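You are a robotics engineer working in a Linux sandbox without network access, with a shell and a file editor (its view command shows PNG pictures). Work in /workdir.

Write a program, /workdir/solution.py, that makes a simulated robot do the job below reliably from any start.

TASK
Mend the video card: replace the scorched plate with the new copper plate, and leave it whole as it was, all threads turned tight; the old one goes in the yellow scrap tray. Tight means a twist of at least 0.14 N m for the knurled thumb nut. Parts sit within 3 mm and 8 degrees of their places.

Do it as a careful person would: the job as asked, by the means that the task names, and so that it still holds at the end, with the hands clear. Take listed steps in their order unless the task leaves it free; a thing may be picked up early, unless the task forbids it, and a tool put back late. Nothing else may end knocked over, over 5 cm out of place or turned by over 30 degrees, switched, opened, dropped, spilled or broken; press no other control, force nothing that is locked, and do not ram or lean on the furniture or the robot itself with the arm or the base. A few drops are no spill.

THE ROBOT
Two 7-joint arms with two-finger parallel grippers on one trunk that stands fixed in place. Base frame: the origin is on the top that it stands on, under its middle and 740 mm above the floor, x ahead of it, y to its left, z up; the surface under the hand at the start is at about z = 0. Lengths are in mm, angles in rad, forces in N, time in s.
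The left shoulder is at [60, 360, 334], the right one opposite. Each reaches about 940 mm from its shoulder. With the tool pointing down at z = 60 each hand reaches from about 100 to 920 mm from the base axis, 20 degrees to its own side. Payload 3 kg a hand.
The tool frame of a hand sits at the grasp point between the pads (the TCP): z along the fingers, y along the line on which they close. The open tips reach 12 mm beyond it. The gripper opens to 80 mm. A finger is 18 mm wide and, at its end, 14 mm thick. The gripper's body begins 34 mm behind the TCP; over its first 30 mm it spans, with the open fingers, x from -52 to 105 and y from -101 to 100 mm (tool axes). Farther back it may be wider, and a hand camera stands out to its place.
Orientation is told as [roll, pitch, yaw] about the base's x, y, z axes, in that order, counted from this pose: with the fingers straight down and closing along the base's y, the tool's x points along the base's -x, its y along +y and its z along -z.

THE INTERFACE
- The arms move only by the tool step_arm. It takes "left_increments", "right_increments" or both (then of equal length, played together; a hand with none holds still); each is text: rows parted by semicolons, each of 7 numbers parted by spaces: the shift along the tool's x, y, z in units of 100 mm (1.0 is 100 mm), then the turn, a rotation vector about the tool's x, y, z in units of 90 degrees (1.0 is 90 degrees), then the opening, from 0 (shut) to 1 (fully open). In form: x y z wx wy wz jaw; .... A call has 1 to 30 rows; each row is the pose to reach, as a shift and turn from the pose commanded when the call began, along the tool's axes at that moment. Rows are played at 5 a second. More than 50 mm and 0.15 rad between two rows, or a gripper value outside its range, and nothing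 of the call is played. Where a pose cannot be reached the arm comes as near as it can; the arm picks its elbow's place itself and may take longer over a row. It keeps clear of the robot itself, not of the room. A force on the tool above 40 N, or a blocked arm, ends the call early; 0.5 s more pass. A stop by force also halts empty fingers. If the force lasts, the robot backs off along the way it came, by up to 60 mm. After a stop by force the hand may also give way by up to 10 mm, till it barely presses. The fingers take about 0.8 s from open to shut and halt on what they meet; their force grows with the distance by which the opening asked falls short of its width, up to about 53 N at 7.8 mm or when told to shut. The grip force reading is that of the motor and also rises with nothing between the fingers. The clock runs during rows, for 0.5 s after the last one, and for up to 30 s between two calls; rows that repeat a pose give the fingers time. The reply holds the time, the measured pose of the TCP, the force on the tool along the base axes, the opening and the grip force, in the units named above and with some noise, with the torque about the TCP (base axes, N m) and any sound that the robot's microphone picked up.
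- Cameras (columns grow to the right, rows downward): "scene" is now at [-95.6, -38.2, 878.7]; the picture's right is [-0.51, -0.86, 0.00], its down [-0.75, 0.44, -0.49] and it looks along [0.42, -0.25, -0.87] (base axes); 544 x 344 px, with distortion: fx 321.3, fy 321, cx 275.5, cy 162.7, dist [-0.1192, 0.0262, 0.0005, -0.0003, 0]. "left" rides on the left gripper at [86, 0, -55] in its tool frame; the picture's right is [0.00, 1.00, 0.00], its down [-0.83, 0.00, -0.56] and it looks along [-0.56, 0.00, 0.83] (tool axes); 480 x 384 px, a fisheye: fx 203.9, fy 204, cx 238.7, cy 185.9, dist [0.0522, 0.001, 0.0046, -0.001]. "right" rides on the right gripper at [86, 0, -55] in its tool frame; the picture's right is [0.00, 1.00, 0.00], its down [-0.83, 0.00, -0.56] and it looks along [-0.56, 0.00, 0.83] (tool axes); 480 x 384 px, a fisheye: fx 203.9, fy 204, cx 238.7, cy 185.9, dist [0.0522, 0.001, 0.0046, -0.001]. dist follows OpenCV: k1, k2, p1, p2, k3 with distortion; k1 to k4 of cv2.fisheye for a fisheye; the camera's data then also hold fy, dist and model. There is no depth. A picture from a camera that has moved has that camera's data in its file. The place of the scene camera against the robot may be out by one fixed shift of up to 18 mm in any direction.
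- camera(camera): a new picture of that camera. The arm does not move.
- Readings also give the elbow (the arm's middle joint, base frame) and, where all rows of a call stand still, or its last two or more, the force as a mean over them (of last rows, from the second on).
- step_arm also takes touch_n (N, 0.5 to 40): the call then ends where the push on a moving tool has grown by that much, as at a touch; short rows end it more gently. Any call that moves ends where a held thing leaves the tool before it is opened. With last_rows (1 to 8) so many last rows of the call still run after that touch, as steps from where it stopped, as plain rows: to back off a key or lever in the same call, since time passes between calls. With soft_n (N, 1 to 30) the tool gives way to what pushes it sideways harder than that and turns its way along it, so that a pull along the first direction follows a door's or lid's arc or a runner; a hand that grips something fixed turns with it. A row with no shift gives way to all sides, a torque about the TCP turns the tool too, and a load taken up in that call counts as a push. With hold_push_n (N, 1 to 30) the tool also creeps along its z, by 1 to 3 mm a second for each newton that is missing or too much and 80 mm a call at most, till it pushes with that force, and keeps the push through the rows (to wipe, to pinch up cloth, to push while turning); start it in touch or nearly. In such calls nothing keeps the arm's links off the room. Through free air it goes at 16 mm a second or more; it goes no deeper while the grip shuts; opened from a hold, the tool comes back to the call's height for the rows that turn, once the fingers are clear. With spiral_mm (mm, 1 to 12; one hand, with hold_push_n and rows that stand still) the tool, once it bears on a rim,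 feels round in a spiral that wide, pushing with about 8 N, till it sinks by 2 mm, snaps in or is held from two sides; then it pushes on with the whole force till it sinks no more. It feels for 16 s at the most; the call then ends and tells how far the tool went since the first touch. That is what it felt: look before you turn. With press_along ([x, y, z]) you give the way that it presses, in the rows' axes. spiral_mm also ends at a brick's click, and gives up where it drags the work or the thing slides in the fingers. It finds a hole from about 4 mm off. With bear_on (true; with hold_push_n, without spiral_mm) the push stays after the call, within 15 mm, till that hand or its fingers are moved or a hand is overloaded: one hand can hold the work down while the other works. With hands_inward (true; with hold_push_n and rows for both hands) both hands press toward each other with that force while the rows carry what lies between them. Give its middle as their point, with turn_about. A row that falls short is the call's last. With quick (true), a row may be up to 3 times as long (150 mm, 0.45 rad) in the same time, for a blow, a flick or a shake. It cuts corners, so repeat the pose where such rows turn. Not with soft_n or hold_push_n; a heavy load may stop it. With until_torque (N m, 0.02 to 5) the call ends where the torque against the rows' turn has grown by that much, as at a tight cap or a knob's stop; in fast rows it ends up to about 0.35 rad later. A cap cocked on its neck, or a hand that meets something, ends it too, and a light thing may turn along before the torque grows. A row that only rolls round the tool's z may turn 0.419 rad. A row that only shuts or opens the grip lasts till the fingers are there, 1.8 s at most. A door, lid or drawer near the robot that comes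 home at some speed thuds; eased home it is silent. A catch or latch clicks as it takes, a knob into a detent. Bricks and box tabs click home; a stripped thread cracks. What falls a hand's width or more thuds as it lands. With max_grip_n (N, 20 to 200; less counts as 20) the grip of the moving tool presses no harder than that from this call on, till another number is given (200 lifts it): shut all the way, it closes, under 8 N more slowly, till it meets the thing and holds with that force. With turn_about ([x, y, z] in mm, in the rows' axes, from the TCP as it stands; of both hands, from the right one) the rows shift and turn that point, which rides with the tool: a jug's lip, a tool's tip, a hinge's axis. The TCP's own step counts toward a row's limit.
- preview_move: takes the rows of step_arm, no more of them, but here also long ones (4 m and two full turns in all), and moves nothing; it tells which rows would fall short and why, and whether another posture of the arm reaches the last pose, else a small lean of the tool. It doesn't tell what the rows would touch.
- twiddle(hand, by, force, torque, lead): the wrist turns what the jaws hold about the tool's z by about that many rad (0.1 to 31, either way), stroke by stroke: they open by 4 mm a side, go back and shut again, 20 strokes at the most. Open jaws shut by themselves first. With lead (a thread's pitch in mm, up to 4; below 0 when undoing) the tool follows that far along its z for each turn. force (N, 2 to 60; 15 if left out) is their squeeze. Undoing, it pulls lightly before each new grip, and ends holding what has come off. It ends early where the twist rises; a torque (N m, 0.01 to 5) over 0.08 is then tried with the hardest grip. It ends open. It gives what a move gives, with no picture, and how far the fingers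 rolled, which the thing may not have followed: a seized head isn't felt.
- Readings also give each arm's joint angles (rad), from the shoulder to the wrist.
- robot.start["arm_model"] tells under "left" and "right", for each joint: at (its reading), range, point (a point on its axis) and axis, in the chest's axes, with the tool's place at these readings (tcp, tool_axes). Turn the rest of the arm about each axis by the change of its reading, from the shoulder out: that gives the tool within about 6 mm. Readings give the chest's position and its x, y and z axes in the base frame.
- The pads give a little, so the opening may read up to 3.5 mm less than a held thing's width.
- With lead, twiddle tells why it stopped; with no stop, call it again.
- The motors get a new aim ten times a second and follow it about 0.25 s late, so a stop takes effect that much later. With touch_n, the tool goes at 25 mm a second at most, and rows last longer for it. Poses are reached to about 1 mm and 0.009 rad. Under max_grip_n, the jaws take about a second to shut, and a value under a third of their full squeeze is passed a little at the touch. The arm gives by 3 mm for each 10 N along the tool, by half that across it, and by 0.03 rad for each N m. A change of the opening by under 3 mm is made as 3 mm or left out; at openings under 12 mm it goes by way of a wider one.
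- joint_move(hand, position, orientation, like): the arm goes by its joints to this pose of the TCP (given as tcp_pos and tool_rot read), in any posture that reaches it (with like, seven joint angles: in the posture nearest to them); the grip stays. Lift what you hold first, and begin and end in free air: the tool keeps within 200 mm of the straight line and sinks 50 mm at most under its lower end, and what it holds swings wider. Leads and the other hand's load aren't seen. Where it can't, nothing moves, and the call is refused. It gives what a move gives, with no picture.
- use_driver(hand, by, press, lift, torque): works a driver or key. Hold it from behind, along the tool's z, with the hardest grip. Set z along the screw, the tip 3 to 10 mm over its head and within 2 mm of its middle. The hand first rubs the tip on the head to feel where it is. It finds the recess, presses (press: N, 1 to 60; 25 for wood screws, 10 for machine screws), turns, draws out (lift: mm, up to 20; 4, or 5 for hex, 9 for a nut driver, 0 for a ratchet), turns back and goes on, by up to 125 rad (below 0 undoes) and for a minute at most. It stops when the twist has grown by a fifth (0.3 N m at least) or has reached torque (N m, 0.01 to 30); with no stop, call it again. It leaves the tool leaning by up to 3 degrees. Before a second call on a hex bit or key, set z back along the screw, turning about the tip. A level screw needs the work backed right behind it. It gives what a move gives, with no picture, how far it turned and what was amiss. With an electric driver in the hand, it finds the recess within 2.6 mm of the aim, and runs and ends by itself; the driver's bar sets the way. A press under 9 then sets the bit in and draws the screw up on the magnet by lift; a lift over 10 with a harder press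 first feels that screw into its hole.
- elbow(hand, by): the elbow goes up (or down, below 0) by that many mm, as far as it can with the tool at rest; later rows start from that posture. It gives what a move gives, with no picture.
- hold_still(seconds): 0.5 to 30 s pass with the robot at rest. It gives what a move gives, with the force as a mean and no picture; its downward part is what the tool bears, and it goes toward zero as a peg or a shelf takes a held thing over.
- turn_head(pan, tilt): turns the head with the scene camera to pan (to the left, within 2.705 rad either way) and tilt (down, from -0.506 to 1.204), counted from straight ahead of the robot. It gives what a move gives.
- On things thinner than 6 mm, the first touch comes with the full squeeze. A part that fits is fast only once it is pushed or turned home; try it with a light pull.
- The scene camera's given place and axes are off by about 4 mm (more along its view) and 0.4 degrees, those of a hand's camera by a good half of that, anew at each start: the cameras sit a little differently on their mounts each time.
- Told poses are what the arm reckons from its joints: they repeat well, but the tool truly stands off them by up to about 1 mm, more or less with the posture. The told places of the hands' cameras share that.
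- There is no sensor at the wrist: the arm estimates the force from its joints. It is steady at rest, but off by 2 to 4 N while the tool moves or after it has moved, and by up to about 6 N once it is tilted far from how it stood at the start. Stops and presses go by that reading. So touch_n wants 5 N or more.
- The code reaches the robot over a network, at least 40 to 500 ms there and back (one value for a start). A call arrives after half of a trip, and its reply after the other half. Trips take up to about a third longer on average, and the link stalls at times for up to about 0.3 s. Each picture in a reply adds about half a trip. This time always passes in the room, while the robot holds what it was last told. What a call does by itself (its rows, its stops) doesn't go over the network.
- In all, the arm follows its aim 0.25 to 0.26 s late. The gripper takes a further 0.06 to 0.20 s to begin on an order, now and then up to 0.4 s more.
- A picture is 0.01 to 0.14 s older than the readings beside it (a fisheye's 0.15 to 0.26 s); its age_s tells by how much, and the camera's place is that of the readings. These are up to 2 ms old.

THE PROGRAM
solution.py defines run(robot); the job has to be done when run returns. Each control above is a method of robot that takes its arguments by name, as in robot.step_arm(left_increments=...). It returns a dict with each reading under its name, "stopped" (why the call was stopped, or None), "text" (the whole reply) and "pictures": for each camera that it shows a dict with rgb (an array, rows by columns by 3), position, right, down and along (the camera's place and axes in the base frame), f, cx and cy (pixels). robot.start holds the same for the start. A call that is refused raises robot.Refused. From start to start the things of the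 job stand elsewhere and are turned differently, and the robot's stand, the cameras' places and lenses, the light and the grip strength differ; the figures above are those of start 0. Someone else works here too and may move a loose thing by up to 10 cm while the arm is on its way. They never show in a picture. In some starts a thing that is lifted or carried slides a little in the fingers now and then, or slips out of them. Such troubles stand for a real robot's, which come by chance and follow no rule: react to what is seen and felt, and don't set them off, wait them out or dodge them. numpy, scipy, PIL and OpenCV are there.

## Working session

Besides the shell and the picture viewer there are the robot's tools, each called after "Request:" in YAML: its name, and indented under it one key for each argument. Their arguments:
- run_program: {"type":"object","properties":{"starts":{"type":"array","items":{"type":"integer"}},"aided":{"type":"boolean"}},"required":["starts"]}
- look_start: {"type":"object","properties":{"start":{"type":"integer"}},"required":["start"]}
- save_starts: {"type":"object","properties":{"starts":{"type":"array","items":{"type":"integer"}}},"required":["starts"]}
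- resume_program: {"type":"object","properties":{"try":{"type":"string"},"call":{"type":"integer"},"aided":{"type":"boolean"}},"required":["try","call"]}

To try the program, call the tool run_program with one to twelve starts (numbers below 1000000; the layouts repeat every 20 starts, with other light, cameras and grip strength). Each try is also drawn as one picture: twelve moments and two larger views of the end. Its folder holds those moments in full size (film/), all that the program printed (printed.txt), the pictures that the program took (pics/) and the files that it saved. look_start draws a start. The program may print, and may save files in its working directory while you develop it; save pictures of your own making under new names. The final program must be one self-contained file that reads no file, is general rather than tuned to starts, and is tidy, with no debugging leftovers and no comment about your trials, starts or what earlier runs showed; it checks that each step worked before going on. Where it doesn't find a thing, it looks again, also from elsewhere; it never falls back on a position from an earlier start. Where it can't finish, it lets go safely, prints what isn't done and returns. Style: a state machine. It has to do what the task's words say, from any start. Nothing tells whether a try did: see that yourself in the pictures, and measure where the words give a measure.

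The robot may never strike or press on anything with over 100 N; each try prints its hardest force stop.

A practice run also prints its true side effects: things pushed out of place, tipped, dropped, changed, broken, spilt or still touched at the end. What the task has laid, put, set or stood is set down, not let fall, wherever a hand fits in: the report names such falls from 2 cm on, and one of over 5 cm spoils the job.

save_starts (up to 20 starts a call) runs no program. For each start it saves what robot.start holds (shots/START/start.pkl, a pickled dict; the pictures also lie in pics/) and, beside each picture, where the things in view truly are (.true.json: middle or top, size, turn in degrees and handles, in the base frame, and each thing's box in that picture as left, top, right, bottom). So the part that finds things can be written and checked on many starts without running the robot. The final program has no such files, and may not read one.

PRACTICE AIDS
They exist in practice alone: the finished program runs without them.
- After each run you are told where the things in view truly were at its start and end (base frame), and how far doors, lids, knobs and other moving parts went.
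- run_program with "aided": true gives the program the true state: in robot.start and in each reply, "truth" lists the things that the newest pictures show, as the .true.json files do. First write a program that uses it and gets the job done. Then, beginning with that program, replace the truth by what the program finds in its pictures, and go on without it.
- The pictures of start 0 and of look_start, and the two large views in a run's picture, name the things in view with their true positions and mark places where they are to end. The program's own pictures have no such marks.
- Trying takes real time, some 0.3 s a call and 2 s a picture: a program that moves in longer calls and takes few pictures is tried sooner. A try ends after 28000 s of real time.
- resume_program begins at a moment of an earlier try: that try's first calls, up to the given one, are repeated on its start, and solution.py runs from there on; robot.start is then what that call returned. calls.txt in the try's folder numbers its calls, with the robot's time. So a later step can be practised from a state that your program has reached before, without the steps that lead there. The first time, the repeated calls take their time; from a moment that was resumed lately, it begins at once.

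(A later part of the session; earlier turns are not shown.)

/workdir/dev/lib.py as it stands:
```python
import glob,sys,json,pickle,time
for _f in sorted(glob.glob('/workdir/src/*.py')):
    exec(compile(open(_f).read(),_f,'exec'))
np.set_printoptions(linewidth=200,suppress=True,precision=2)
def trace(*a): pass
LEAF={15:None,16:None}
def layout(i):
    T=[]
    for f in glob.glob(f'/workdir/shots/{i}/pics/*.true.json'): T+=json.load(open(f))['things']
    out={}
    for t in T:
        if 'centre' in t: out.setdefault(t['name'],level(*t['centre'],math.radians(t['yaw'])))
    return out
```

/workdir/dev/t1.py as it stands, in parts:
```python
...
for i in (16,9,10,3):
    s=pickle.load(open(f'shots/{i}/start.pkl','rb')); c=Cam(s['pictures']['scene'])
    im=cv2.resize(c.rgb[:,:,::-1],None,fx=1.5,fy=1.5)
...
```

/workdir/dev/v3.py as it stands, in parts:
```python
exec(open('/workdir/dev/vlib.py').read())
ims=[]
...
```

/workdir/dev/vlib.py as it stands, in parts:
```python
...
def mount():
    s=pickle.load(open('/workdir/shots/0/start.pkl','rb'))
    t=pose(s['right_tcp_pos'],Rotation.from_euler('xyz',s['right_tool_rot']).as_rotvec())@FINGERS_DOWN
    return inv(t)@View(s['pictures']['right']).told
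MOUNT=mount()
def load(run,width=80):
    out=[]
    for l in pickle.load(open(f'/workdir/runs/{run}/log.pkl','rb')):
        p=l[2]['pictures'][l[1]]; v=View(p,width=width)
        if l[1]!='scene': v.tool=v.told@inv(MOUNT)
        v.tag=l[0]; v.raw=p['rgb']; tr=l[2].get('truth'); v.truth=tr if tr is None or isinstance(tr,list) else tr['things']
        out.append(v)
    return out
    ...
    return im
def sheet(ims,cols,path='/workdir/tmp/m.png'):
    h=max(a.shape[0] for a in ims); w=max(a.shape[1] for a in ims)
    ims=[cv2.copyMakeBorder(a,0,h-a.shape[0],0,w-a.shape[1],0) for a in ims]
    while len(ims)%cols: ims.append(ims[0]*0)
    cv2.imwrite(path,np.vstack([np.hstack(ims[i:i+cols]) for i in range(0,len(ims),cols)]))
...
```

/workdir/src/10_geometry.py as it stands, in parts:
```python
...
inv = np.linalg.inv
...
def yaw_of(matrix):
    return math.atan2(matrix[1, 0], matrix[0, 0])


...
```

```bash
cd /workdir && cat dev/xlib.py dev/x9.py; cat dev/x8.py | head -120
```

```text
import pickle, time, re
np.set_printoptions(linewidth=200, suppress=True, precision=2)
def trace(*a): print(*a)
REST = np.array([-1.2, -0.5, 0, 2.0, 0, 1.6, -0.8])
LOG = []
def snap(robot, cam, tag='', arm=None):
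    r = robot.camera(camera=cam)
    LOG.append((tag, cam, r, None if arm is None else arm.tool.copy()))
    pickle.dump(LOG, open('log.pkl', 'wb'))
    return r
def things(r):
    T = r['truth'] if isinstance(r['truth'], list) else r['truth']['things']
    return [t for t in T if 'centre' in t]
def truth(r, *names):
    print('     T', '; '.join('%s %s y%s t%s' % (t['name'].split()[-1], t['centre'], t['yaw'], t['tilt']) for t in things(r) if any(n in t['name'] for n in names)))
def show(a, tag):
    e = a.tool[:3, 3] - a.aim[:3, 3]; w = turn_of(a.tool @ inv(a.aim)) * 1000
    print(tag, 't%.0f' % a.reply['clock'], 'p', a.tool[:3, 3].round(1), 'e', e.round(1), w.round(0), 'F', a.force.round(1), 'Mz %.2f w %.1f' % (a.twist, a.width), (a.stopped or '')[28:90])
def station(a, path, stay=10):
    q, s = a.room.starts_for(a.hand, path, 100)
    i = (np.minimum(s, 35) - stay * np.abs(q - a.joints)[:, :6].sum(1)).argmax()
    ok = a.travel(q[i]); print('station', ok, q[i], s[i].round())
def rolls(a, ang, step=0.4, dz=0.0, jaw=None, start=None):
    start = a.aim if start is None else start
    n = math.ceil(abs(ang) / step)
    return [(shifted(start @ pose(turn=(0, 0, ang * i / n)), z=dz * i / n), a.jaw if jaw is None else jaw) for i in range(1, n + 1)]
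def nut_station(a, x, y, z, sign, span=4.2):
    best = None
    for yaw in np.arange(0, 6.28, 0.4):
        t = level(x, y, z, yaw) @ FINGERS_DOWN
        path = [shifted(t, z=45), t] + [t @ pose(turn=(0, 0, sign * span * i / 3)) for i in (1, 2, 3)]
        q, s = a.room.starts_for(a.hand, path, 30)
        if len(s):
            sc = np.minimum(s, 35) - 5 * np.abs(q - a.joints)[:, :6].sum(1)
            if best is None or sc.max() > best[0]: best = (sc.max(), q[sc.argmax()], t)
    a.travel(best[1]); return best[2]
def unscrew(a, x, y, verbose=False):
    t = nut_station(a, x, y, 67, -1)
    a.move(t, jaw=0.45, rest=1); show(a, 'at nut'); q0 = a.joints
    for i in range(16):
        top = a.aim
        rows = [(top, 0.0)] + rolls(a, -4.2, dz=0.467, jaw=0.0)
        end = rows[-1][0]
        if i >= 9:
            a.play(rows + [(end, 0.0)], max_grip_n=30); z0 = a.tool[2, 3]
            a.play([(shifted(end, z=3), 0.0)] * 3); rise = a.tool[2, 3] - z0
            print('   stroke', i, 'rise %.1f' % rise, a.force, a.width)
            if rise > 2.2: break
            rows = [(end, 0.0)]
        a.play(rows + [(end, 0.0), (end, 0.38)] + rolls(a, 4.2, jaw=0.38, start=end) + [(shifted(top, z=0.467), 0.38)], max_grip_n=30)
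        if verbose: show(a, 'stroke %d' % i); print('      q', a.joints - q0)
def park_nut(a, x, y):
    a.move(at_height(a.aim, 95), speed=60); show(a, 'lifted')
    t = a.aim.copy(); t[:2, 3] = x, y
    a.move(t, at_height(t, 26)); a.move(at_height(t, 8), speed=15, touch_n=5); show(a, 'touch')
    a.move(a.aim, jaw=0.45, rest=1); a.move(at_height(a.aim, 100))
def tell(a):
    print('      ', ' | '.join(l for l in a.reply['text'].split('\n') if not re.match(r'(left|right|chest|head|clock)', l))[:200])
def st(a): truth(a.reply, 'sink', 'shroud')
def G(off, z, pitch): return level(off, 0, z) @ FINGERS_DOWN @ pose(turn=(0, pitch, 0))
def run(robot):
    room = Room(); arms = {h: Arm(robot, h, room) for h in SIDE}; a = arms['right']
    card = level(195, 70, 0, -math.pi / 2)
    print('camera side', carry(card @ G(0, 36, 0.3), (86, 0, -55)))
    pitch = 0.3 if carry(card @ G(0, 36, 0.3), (86, 0, -55))[2] > 100 else -0.3
    for off, p in ((20, pitch), (-20, pitch), (35, 0), (-50, 0)):
        g = card @ G(off, 36, p); print('==', off, p)
        a.move(shifted(g, z=35), jaw=1); a.move(g, speed=25, rest=1, touch_n=6); show(a, 'at'); snap(robot, 'right', 'at', a)
        a.play([(a.aim, 0.0)] * 3, max_grip_n=200); snap(robot, 'right', 'grip', a)
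        a.move(shifted(a.aim, z=62), speed=30, rest=2); show(a, 'lift'); st(a); snap(robot, 'right', 'lift', a)
        a.move(shifted(a.aim, 100), a.aim, speed=100, rest=25); st(a); snap(robot, 'right', 'held', a)
        a.move(at_height(a.aim, 30), speed=20, touch_n=5); show(a, ' down'); st(a)
        if a.tool[2, 3] > 45:
            a.play([(a.aim, 0.0)] * 3, hold_push_n=5, spiral_mm=3); a.aim = a.tool.copy(); show(a, ' spiral'); st(a)
        if a.tool[2, 3] > 45: return
        a.move(a.aim, jaw=1, rest=1); a.move(shifted(a.aim, z=35))
    g = card @ G(0, 36, 0)
    a.move(shifted(g, z=35), jaw=1); a.move(g, speed=40); a.play([(a.aim, 0.0)] * 3); a.move(shifted(g, z=62), speed=40)
    a.move(shifted(g, 160, 0, 62), shifted(g, 160, 0, -8)); a.move(shifted(g, 160, 0, -26), speed=15, touch_n=5); show(a, 'parked')
    a.move(a.aim, jaw=1, rest=1); a.move(at_height(a.aim, 100)); st(a); snap(robot, 'right', 'parked', a)
    a.move(card @ G(0, 100, 0), jaw=0.62); a.move(card @ G(0, 50, 0), rest=1); snap(robot, 'right', 'bare', a)
    print('CALL MARK', a.reply['clock'])
    for p, offs in ((0, ((0, 0), (0.8, 0), (0, 1.0), (1.6, 0), (0, -2))), (pitch * 1.8, ((0, 0), (0, 1.0)))):
        a.move(card @ G(0, 50, p), jaw=0.62); a.move(card @ G(0, 16, p), speed=10, touch_n=5); show(a, 'probe %.2f' % p)
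        z = a.tool[2, 3] + 1.0
        a.move(card @ G(0, z, p), rest=1); snap(robot, 'right', 'at plate', a)
        a.play([(a.aim, 0.0)] * 3, max_grip_n=200); show(a, 'grip'); snap(robot, 'right', 'plate grip', a)
        for dx, dy in offs:
            a.move(at_height(a.aim, z + 14), speed=30); t = shifted(card @ G(0, z, p), dx, dy)
            a.move(shifted(t, z=14), shifted(t, z=8), rest=1); show(a, ' over %s %s' % (dx, dy)); snap(robot, 'right', 'plate held', a)
            a.move(shifted(t, z=-3), speed=8, touch_n=5); show(a, ' down'); truth(a.reply, 'scorched')
            if a.tool[2, 3] > z + 1.2:
                a.play([(a.aim, 0.0)] * 3, hold_push_n=5, spiral_mm=3); a.aim = a.tool.copy(); show(a, ' spiral'); truth(a.reply, 'scorched')
        a.move(a.aim, jaw=0.62, rest=1); a.move(at_height(a.aim, 50))
    a.move(card @ G(0, 50, 0), jaw=0.62); a.move(card @ G(0, 27, 0), speed=15); a.play([(a.aim, 0.0)] * 3); a.move(card @ G(0, 90, 0))
    a.move(shifted(a.aim, 80, -30), shifted(a.aim, 80, -30, -70)); a.move(shifted(a.aim, z=-10), speed=10, touch_n=5); show(a, 'plate on mat')
    a.move(a.aim, jaw=0.62, rest=1); a.move(at_height(a.aim, 70), rest=1); snap(robot, 'right', 'plate on mat', a); a.move(at_height(a.aim, 100))
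    for off, z in ((0, 100), (0, 45), (40, 45), (70, 45)):
        a.move(card @ G(off, max(z, 70), 0), card @ G(off, z, 0), rest=1, jaw=1); snap(robot, 'right', 'empty seat', a)
    a.move(card @ G(0, 100, 0)); t = card @ level(0, 0, 0, 1.0) @ G(0, 80, 0); a.move(t, rest=1); snap(robot, 'right', 'empty seat', a)
def tell(a):
    print('      ', ' | '.join(l for l in a.reply['text'].split('\n') if not re.match(r'(left|right|chest|head|clock)', l))[:330])
def st(a): truth(a.reply, 'sink', 'shroud')
def approach(a, t, n=3):
    bias = np.eye(4)
    for i in range(n):
        a.move(shifted(bias @ t, z=6), bias @ t, speed=30, rest=1)
        err = t @ inv(a.tool)
        e = max(norm((carry(a.tool, p) - carry(t, p))[:2]) for p in ((86, 0, 0), (-86, 0, 0)))
        print('   approach err %.2f' % e, (a.tool[:3, 3] - t[:3, 3]).round(1), (1000 * turn_of(a.tool @ inv(t))).round(0))
        if e < 0.35: break
        bias = err @ bias
def run(robot):
    room = Room(); arms = {h: Arm(robot, h, room) for h in SIDE}; a = arms['right']
    card = level(195, 70, 0, -math.pi / 2)
    g = card @ level(0, 0, 36) @ FINGERS_DOWN
    a.move(shifted(g, z=30), jaw=1); a.move(g, speed=40, rest=1); show(a, 'at'); snap(robot, 'right', 'at', a)
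    a.play([(a.aim, 0.0)] * 3, max_grip_n=200); show(a, 'grip'); ref = a.tool.copy(); snap(robot, 'right', 'grip', a)
    a.move(shifted(a.aim, z=62), speed=30, rest=2); show(a, 'lift'); snap(robot, 'right', 'lift', a); st(a)
    for dx, dy, dyaw in ((0, 0, 0), (0.7, 0, 0), (-0.7, 0, 0), (0, 0.8, 0), (0, -0.8, 0), (1.3, 0, 0), (0, 1.4, 0), (0, 0, 0.012), (-2.2, 1.0, 0), (1.0, -1.0, -0.02)):
        t = level(195 + dx, 70 + dy, 0, dyaw) @ level(-195, -70) @ g
        print('==', dx, dy, dyaw)
        approach(a, at_height(t, 92))
        a.move(at_height(a.aim, 64), speed=10, touch_n=5); show(a, ' down'); st(a)
        if a.stopped:
            snap(robot, 'right', 'blocked', a)
            for k in range(2):
                a.play([(a.aim, 0.0)] * 3, hold_push_n=5, spiral_mm=4); a.aim = a.tool.copy(); show(a, ' spiral'); tell(a); st(a)
                if a.tool[2, 3] < 70: break
        a.move(at_height(a.aim, 96), speed=30); show(a, ' up'); st(a)
    snap(robot, 'right', 'end', a)
```

```bash
cd /workdir && ls shots/0 shots/0/pics runs/004_start7 runs/012_start32 && cat shots/0/pics/000_scene.true.json | head -c 3500; cat dev/mont.py
```

```text
runs/004_start7:
calls.txt
film
film.png
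log.pkl
pics
printed.txt
solution.py

runs/012_start32:
calls.txt
film
film.png
log.pkl
pics
printed.txt
solution.py

shots/0:
pics
start.pkl

shots/0/pics:
000_left.json
000_left.png
000_left.true.json
000_right.json
000_right.png
000_right.true.json
000_scene.json
000_scene.png
000_scene.true.json
{"time_s": 0.0, "things": [{"name": "copper plate", "centre": [193.0, -496.0, 16.0], "size": [40.0, 40.0, 6.0], "yaw": -67.0, "tilt": 0, "foot_top_z": [13.0, 19.0]}, {"name": "wide heat sink", "centre": [245.0, -280.0, 30.0], "size": [188.0, 58.0, 20.0], "yaw": -90.0, "tilt": 0, "foot_top_z": [20.0, 40.0], "box": [261, 172, 311, 197]}, {"name": "card fan", "centre": [245.0, -247.0, 42.0], "size": [52.0, 52.0, 12.0], "yaw": -90.0, "tilt": 0, "foot_top_z": [36.0, 48.0], "box": [268, 172, 284, 185]}, {"name": "card fan", "centre": [245.0, -313.0, 42.0], "size": [52.0, 52.0, 12.0], "yaw": -90.0, "tilt": 0, "foot_top_z": [36.0, 48.0], "box": [288, 162, 303, 175]}, {"name": "fan shroud", "centre": [245.0, -280.0, 37.0], "size": [188.0, 58.0, 29.0], "yaw": -90.0, "tilt": 0, "foot_top_z": [23.0, 52.0], "box": [257, 154, 310, 198]}, {"name": "knurled thumb nut", "centre": [245.0, -194.0, 64.0], "size": [20.0, 20.0, 24.0], "yaw": -90.0, "tilt": 0, "foot_top_z": [52.0, 76.0], "box": [256, 181, 263, 189]}, {"name": "knurled thumb nut", "centre": [245.0, -366.0, 64.0], "size": [20.0, 20.0, 24.0], "yaw": -90.0, "tilt": 0, "foot_top_z": [52.0, 76.0]}, {"name": "yellow scrap tray", "top": [366.0, -568.0, 4.0], "size": [98.0, 98.0], "yaw": 90.0}, {"name": "video card leaflet", "centre": [575.0, -270.0, 133.0], "size": [420.0, 193.0, 265.0], "yaw": -100.0, "tilt": 0, "foot_top_z": [0.0, 265.0], "box": [152, 19, 300, 148]}, {"name": "yellow scrap tray", "centre": [366.0, -568.0, 12.0], "size":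 [104.0, 104.0, 24.0], "yaw": -90.0, "tilt": 0, "foot_top_z": [0.0, 24.0], "box": [318, 95, 362, 132]}, {"name": "plate holder", "centre": [209.0, -532.0, 7.0], "size": [150.0, 70.0, 13.0], "yaw": -67.0, "tilt": 0, "foot_top_z": [0.0, 13.0]}, {"name": "white keycap", "centre": [339.0, 192.0, 6.0], "size": [18.0, 18.0, 12.0], "yaw": -83.0, "tilt": 0, "foot_top_z": [0.0, 13.0], "box": [121, 225, 131, 235]}, {"name": "red keycap", "centre": [285.0, 189.0, 6.0], "size": [18.0, 18.0, 12.0], "yaw": -94.0, "tilt": 0, "foot_top_z": [0.0, 13.0], "box": [128, 242, 137, 251]}, {"name": "yellow keycap", "centre": [341.0, 241.0, 6.0], "size": [18.0, 18.0, 12.0], "yaw": -84.0, "tilt": 0, "foot_top_z": [0.0, 13.0], "box": [105, 233, 115, 242]}]}import sys,cv2,numpy as np
# usage: mont.py out scale cols crop(x0,y0,x1,y1|-) files...
out,sc,cols,crop=sys.argv[1],float(sys.argv[2]),int(sys.argv[3]),sys.argv[4]
ims=[]
for f in sys.argv[5:]:
    a=cv2.imread(f)
    if crop!='-':
        x0,y0,x1,y1=map(int,crop.split(',')); a=a[y0:y1,x0:x1]
    a=cv2.resize(a,None,fx=sc,fy=sc,interpolation=cv2.INTER_CUBIC if sc>1 else cv2.INTER_AREA)
    cv2.putText(a,f.split('/')[-1][:-4],(3,14),0,0.5,(0,255,255),1)
    ims.append(a)
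h=max(a.shape[0] for a in ims); w=max(a.shape[1] for a in ims)
ims=[cv2.copyMakeBorder(a,0,h-a.shape[0],0,w-a.shape[1],0) for a in ims]
while len(ims)%cols: ims.append(np.zeros_like(ims[0]))
cv2.imwrite(out,np.vstack([np.hstack(ims[i:i+cols]) for i in range(0,len(ims),cols)]))
```

View /workdir/start0/pics/000_scene.png

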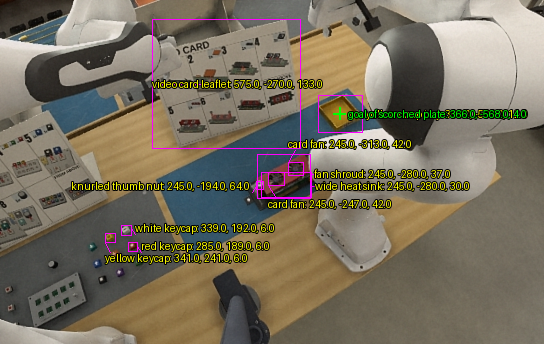

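```bash
cd /workdir && cat > dev/l1.py <<'E'
exec(open('/workdir/dev/vlib.py').read())
ims=[]
for i in range(20):
    L=layout(i); c=L['fan shroud']; s=pickle.load(open(f'shots/{i}/start.pkl','rb'))
    def uv(n):
        if n not in L: return None
        m=inv(c)@L[n]; return (m[:2,3].round(0).tolist(), round(math.degrees(yaw_of(m))))
    print(i,c[:2,3],round(math.degrees(yaw_of(c))),'cu',uv('copper plate'),'hold',uv('plate holder'),'tray',uv('yellow scrap tray'),'leaf',uv('video card leaflet'), 'L',np.round(s['left_tcp_pos']),'R',np.round(s['right_tcp_pos']), s['head pan, tilt'])
    im=s['pictures']['scene']['rgb'][:,:,::-1].copy(); cv2.putText(im,str(i),(5,25),0,0.9,(0,255,255),2); ims.append(im)
sheet(ims[:9],3,'tmp/m.png'); sheet(ims[9:],3,'tmp/m2.png')
E
python3 dev/l1.py
```

```text
0 [ 245. -280.] -90 cu ([216.0, -52.0], 23) hold ([252.0, -36.0], 23) tray ([288.0, 121.0], 0) leaf ([-10.0, 330.0], -10) L [514. -38. 291.] R [ 403. -534.  350.] [-0.534, 1.065]
1 [ 245. -280.] -90 cu ([210.0, -34.0], -15) hold ([247.0, -44.0], -15) tray ([288.0, 121.0], 0) leaf ([-53.0, 295.0], -8) L [550. -44. 283.] R [ 466. -522.  269.] [-1.131, 0.932]
2 [ 245. -280.] -90 cu ([207.0, -27.0], 3) hold ([246.0, -26.0], 3) tray ([288.0, 121.0], 0) leaf ([-64.0, 331.0], -17) L [556. -35. 342.] R [ 370. -529.  289.] [-0.696, 0.96]
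3 [ 245. -280.] -90 cu ([205.0, -26.0], -11) hold ([243.0, -34.0], -11) tray ([288.0, 121.0], 0) leaf ([111.0, 308.0], -5) L [ 603. -103.  300.] R [ 381. -526.  293.] [-0.949, 0.904]
4 [258. 194.] -135 cu ([123.0, -95.0], -28) hold None tray None leaf ([-32.0, 245.0], -19) L [376. 462. 322.] R [557.  60. 308.] [0.094, 1.22]
5 [195.  70.] -90 cu ([178.0, -103.0], 3) hold None tray ([288.0, 121.0], 0) leaf ([-29.0, 353.0], 9) L [620. 266. 359.] R [ 547. -288.  279.] [-0.047, 1.173]
6 [258. 194.] -135 cu ([115.0, -141.0], 8) hold None tray None leaf ([-43.0, 250.0], -1) L [450. 499. 309.] R [645.   9. 324.] [-0.016, 1.178]
7 [195.  70.] -90 cu ([206.0, -23.0], -5) hold None tray ([288.0, 121.0], 0) leaf ([-53.0, 346.0], 13) L [613. 190. 364.] R [ 505. -184.  335.] [0.096, 1.213]
8 [195.  70.] -90 cu ([210.0, -4.0], 4) hold None tray ([288.0, 121.0], 0) leaf ([-92.0, 343.0], 4) L [615. 189. 298.] R [ 580. -288.  314.] [0.023, 1.187]
9 [258. 194.] -135 cu ([108.0, -121.0], 17) hold None tray None leaf ([-74.0, 258.0], 8) L [402. 535. 373.] R [558.  48. 326.] [-0.106, 1.251]
10 [ 245. -280.] -90 cu ([251.0, -27.0], 2) hold ([290.0, -25.0], 2) tray ([288.0, 121.0], 0) leaf ([-49.0, 319.0], 3) L [542. -10. 335.] R [ 306. -470.  355.] [-0.852, 0.977]
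11 [ 245. -380.] -90 cu ([161.0, -103.0], 18) hold ([198.0, -91.0], 18) tray ([288.0, 121.0], 0) leaf ([-46.0, 285.0], 11) L [553. -57. 331.] R [ 383. -445.  340.] [-0.674, 0.965]
12 [195.  70.] -90 cu ([185.0, -24.0], -14) hold None tray ([288.0, 121.0], 0) leaf ([-8.0, 349.0], 9) L [567. 252. 368.] R [ 490. -242.  309.] [-0.106, 1.164]
13 [ 245. -380.] -90 cu ([205.0, -100.0], -28) hold None tray ([288.0, 121.0], 0) leaf ([-30.0, 197.0], 14) L [547. -37. 330.] R [ 405. -446.  373.] [-0.686, 1.019]
14 [ 245. -380.] -90 cu ([213.0, -100.0], 24) hold ([249.0, -84.0], 24) tray ([288.0, 121.0], 0) leaf ([-88.0, 283.0], 17) L [558. -42. 364.] R [  69. -780.  290.] [-1.312, 0.96]
15 [  25. -124.] 45 cu ([169.0, -105.0], 15) hold None tray None leaf None L [523. -56. 357.] R [ 331. -504.  366.] [0.129, 1.232]
16 [  95. -124.] 45 cu ([256.0, -3.0], -25) hold ([291.0, -19.0], -25) tray None leaf None L [618.  50. 280.] R [ 434. -353.  362.] [0.206, 1.112]
17 [ 245. -380.] -90 cu ([190.0, -128.0], 20) hold ([227.0, -115.0], 20) tray ([288.0, 121.0], 0) leaf ([-31.0, 231.0], -11) L [601.  -6. 267.] R [ 324. -467.  321.] [-1.114, 1.063]
18 [ 245. -330.] -90 cu ([201.0, -66.0], -9) hold None tray ([288.0, 121.0], 0) leaf ([-14.0, 212.0], 13) L [554. -83. 333.] R [ 452. -508.  373.] [-0.607, 1.019]
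19 [195. -30.] -90 cu ([106.0, -82.0], -1) hold None tray ([288.0, 121.0], 0) leaf ([-27.0, 356.0], -6) L [634. -51. 270.] R [ 461. -507.  317.] [-0.25, 1.1]
```

View /workdir/tmp/m.png

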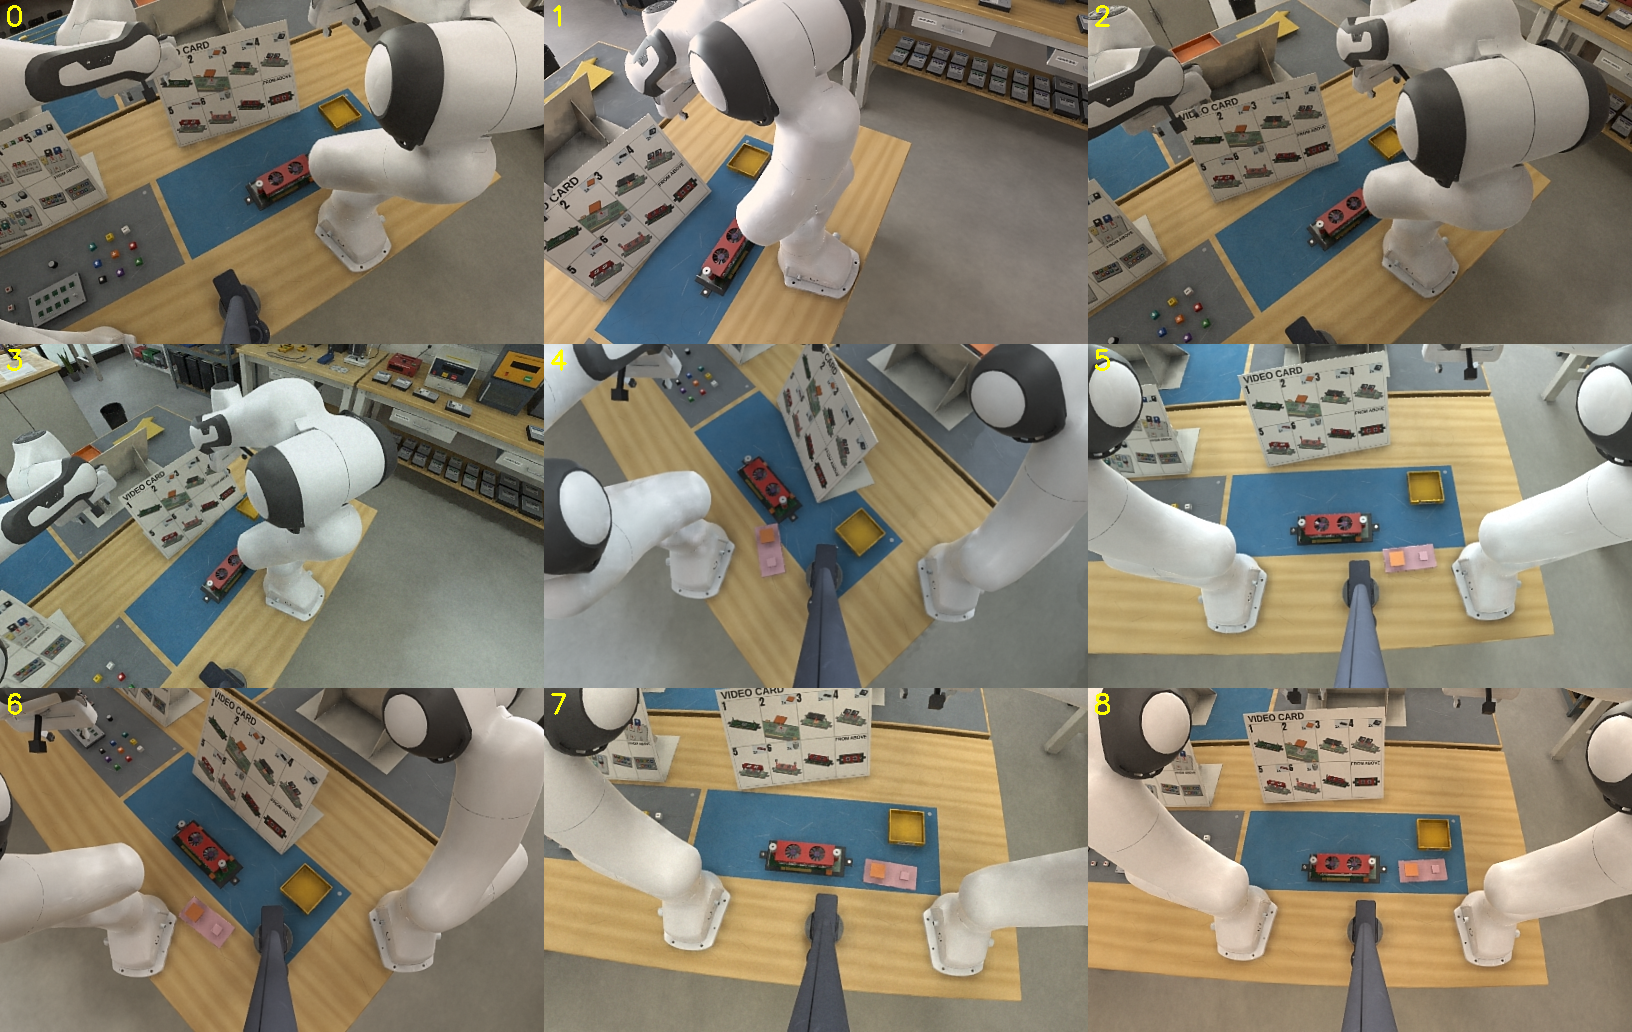

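View /workdir/tmp/m2.png

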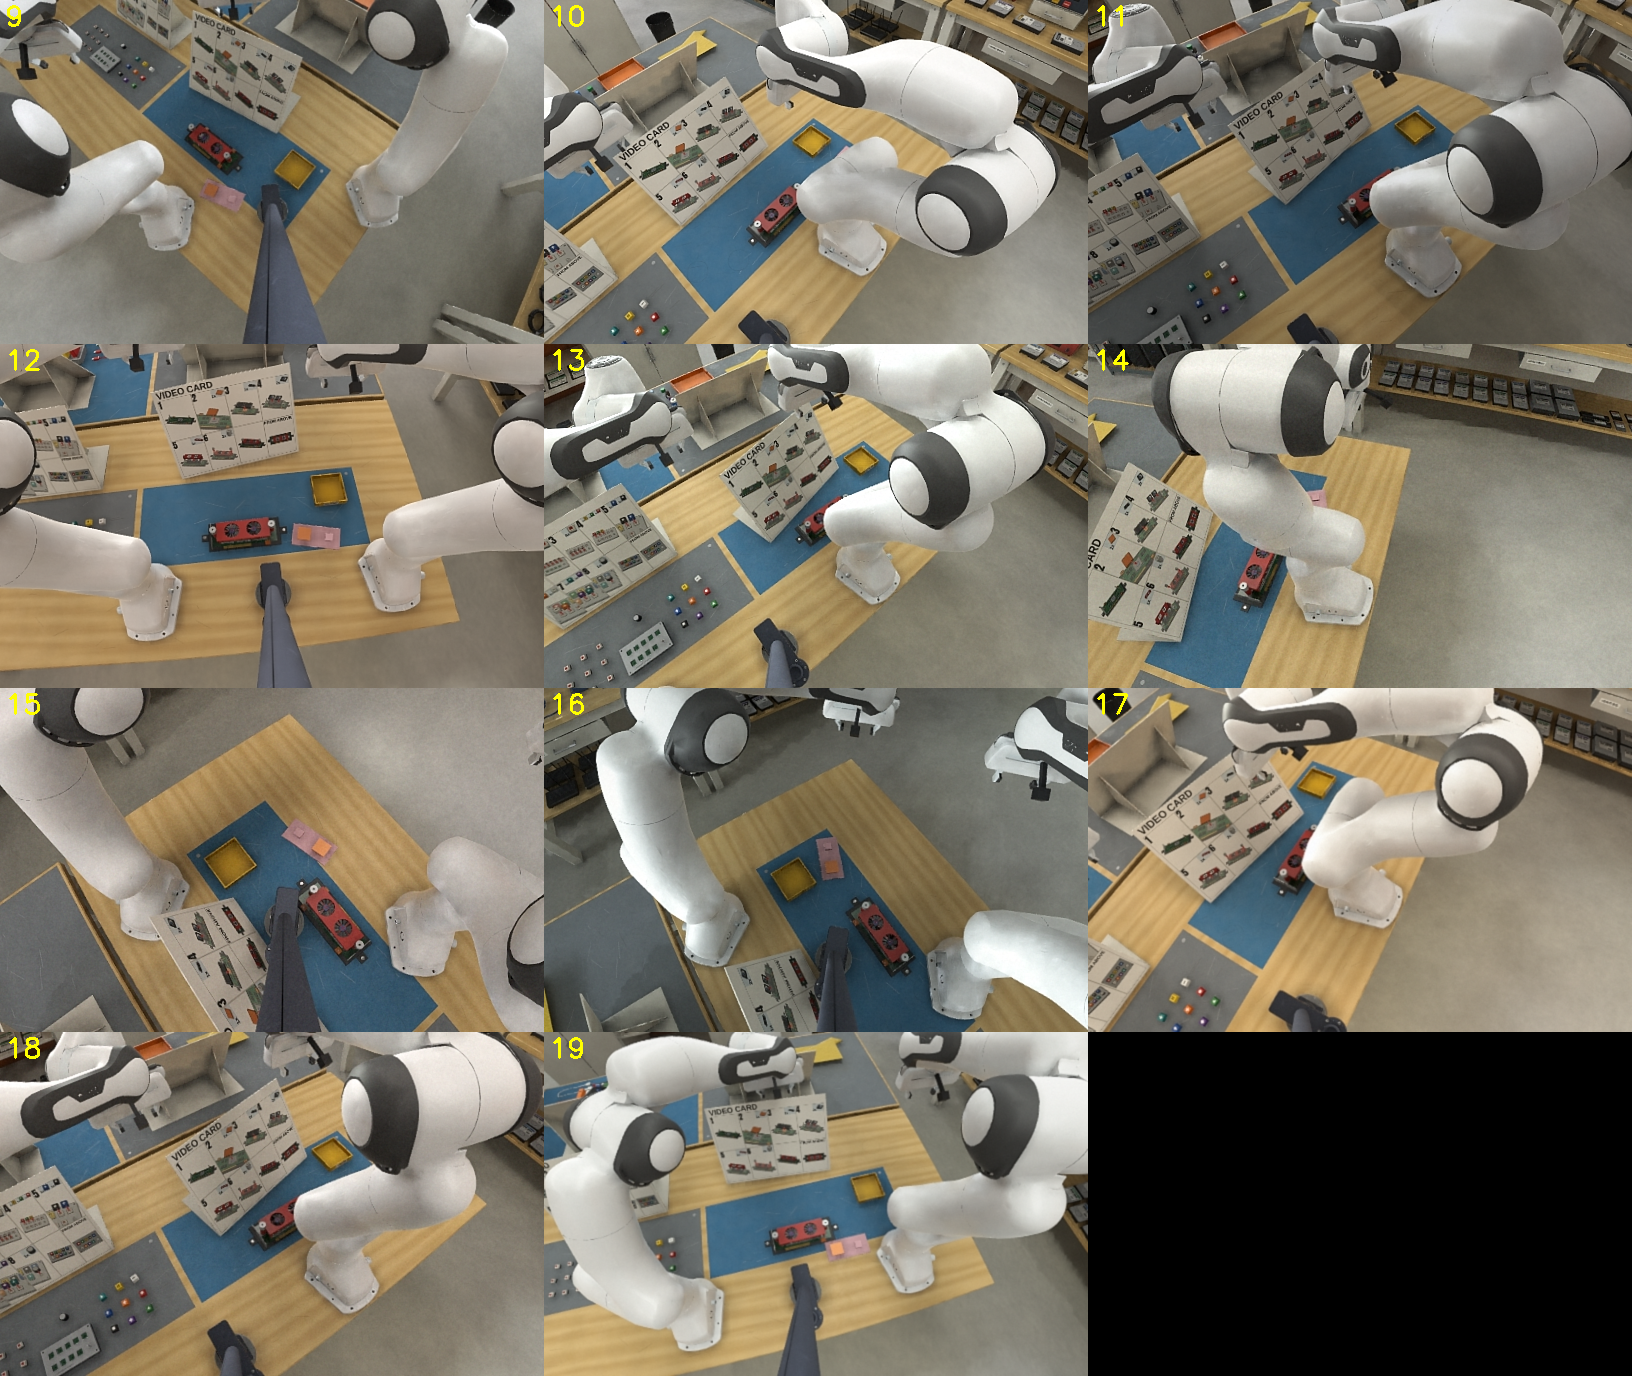

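```bash
cd /workdir && cat > dev/l2.py <<'E'
exec(open('/workdir/dev/vlib.py').read())
V=load('012_start32')
print([(i,v.tag) for i,v in enumerate(V)])
idx=[i for i,v in enumerate(V) if v.tag in('parked','bare','plate on mat','empty seat')]+[i for i,v in enumerate(V) if v.tag in('at plate','plate grip')]
ims=[]
for i in idx[:12]:
    im=V[i].raw[:,:,::-1].copy(); cv2.putText(im,'%d %s'%(i,V[i].tag),(5,20),0,0.6,(0,255,255),1); ims.append(im)
sheet(ims,4)
print(sorted({(t['name'],tuple(t.get('size',())),tuple(t.get('foot_top_z',()))) for v in V[-3:] for t in v.truth}))
E
python3 dev/l2.py
```

```text
[(0, 'at'), (1, 'grip'), (2, 'lift'), (3, 'held'), (4, 'at'), (5, 'grip'), (6, 'lift'), (7, 'held'), (8, 'at'), (9, 'grip'), (10, 'lift'), (11, 'held'), (12, 'at'), (13, 'grip'), (14, 'lift'), (15, 'held'), (16, 'parked'), (17, 'bare'), (18, 'at plate'), (19, 'plate grip'), (20, 'plate held'), (21, 'plate held'), (22, 'plate held'), (23, 'plate held'), (24, 'plate held'), (25, 'at plate'), (26, 'plate grip'), (27, 'plate held'), (28, 'plate held'), (29, 'plate on mat'), (30, 'empty seat'), (31, 'empty seat'), (32, 'empty seat'), (33, 'empty seat'), (34, 'empty seat')]
[('card fan', (52.0, 52.0, 12.0), (16.0, 28.0)), ('copper plate', (40.0, 40.0, 6.0), (13.0, 19.0)), ('fan shroud', (188.0, 58.0, 29.0), (3.0, 32.0)), ('knurled thumb nut', (20.0, 20.0, 24.0), (0.0, 24.0)), ('plate holder', (150.0, 70.0, 13.0), (0.0, 13.0)), ('scorched plate', (40.0, 40.0, 6.0), (0.0, 6.0)), ('video card leaflet', (420.0, 193.0, 265.0), (0.0, 265.0)), ('wide heat sink', (188.0, 58.0, 20.0), (0.0, 20.0)), ('yellow scrap tray', (98.0, 98.0), ()), ('yellow scrap tray', (104.0, 104.0, 24.0), (0.0, 24.0))]
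```

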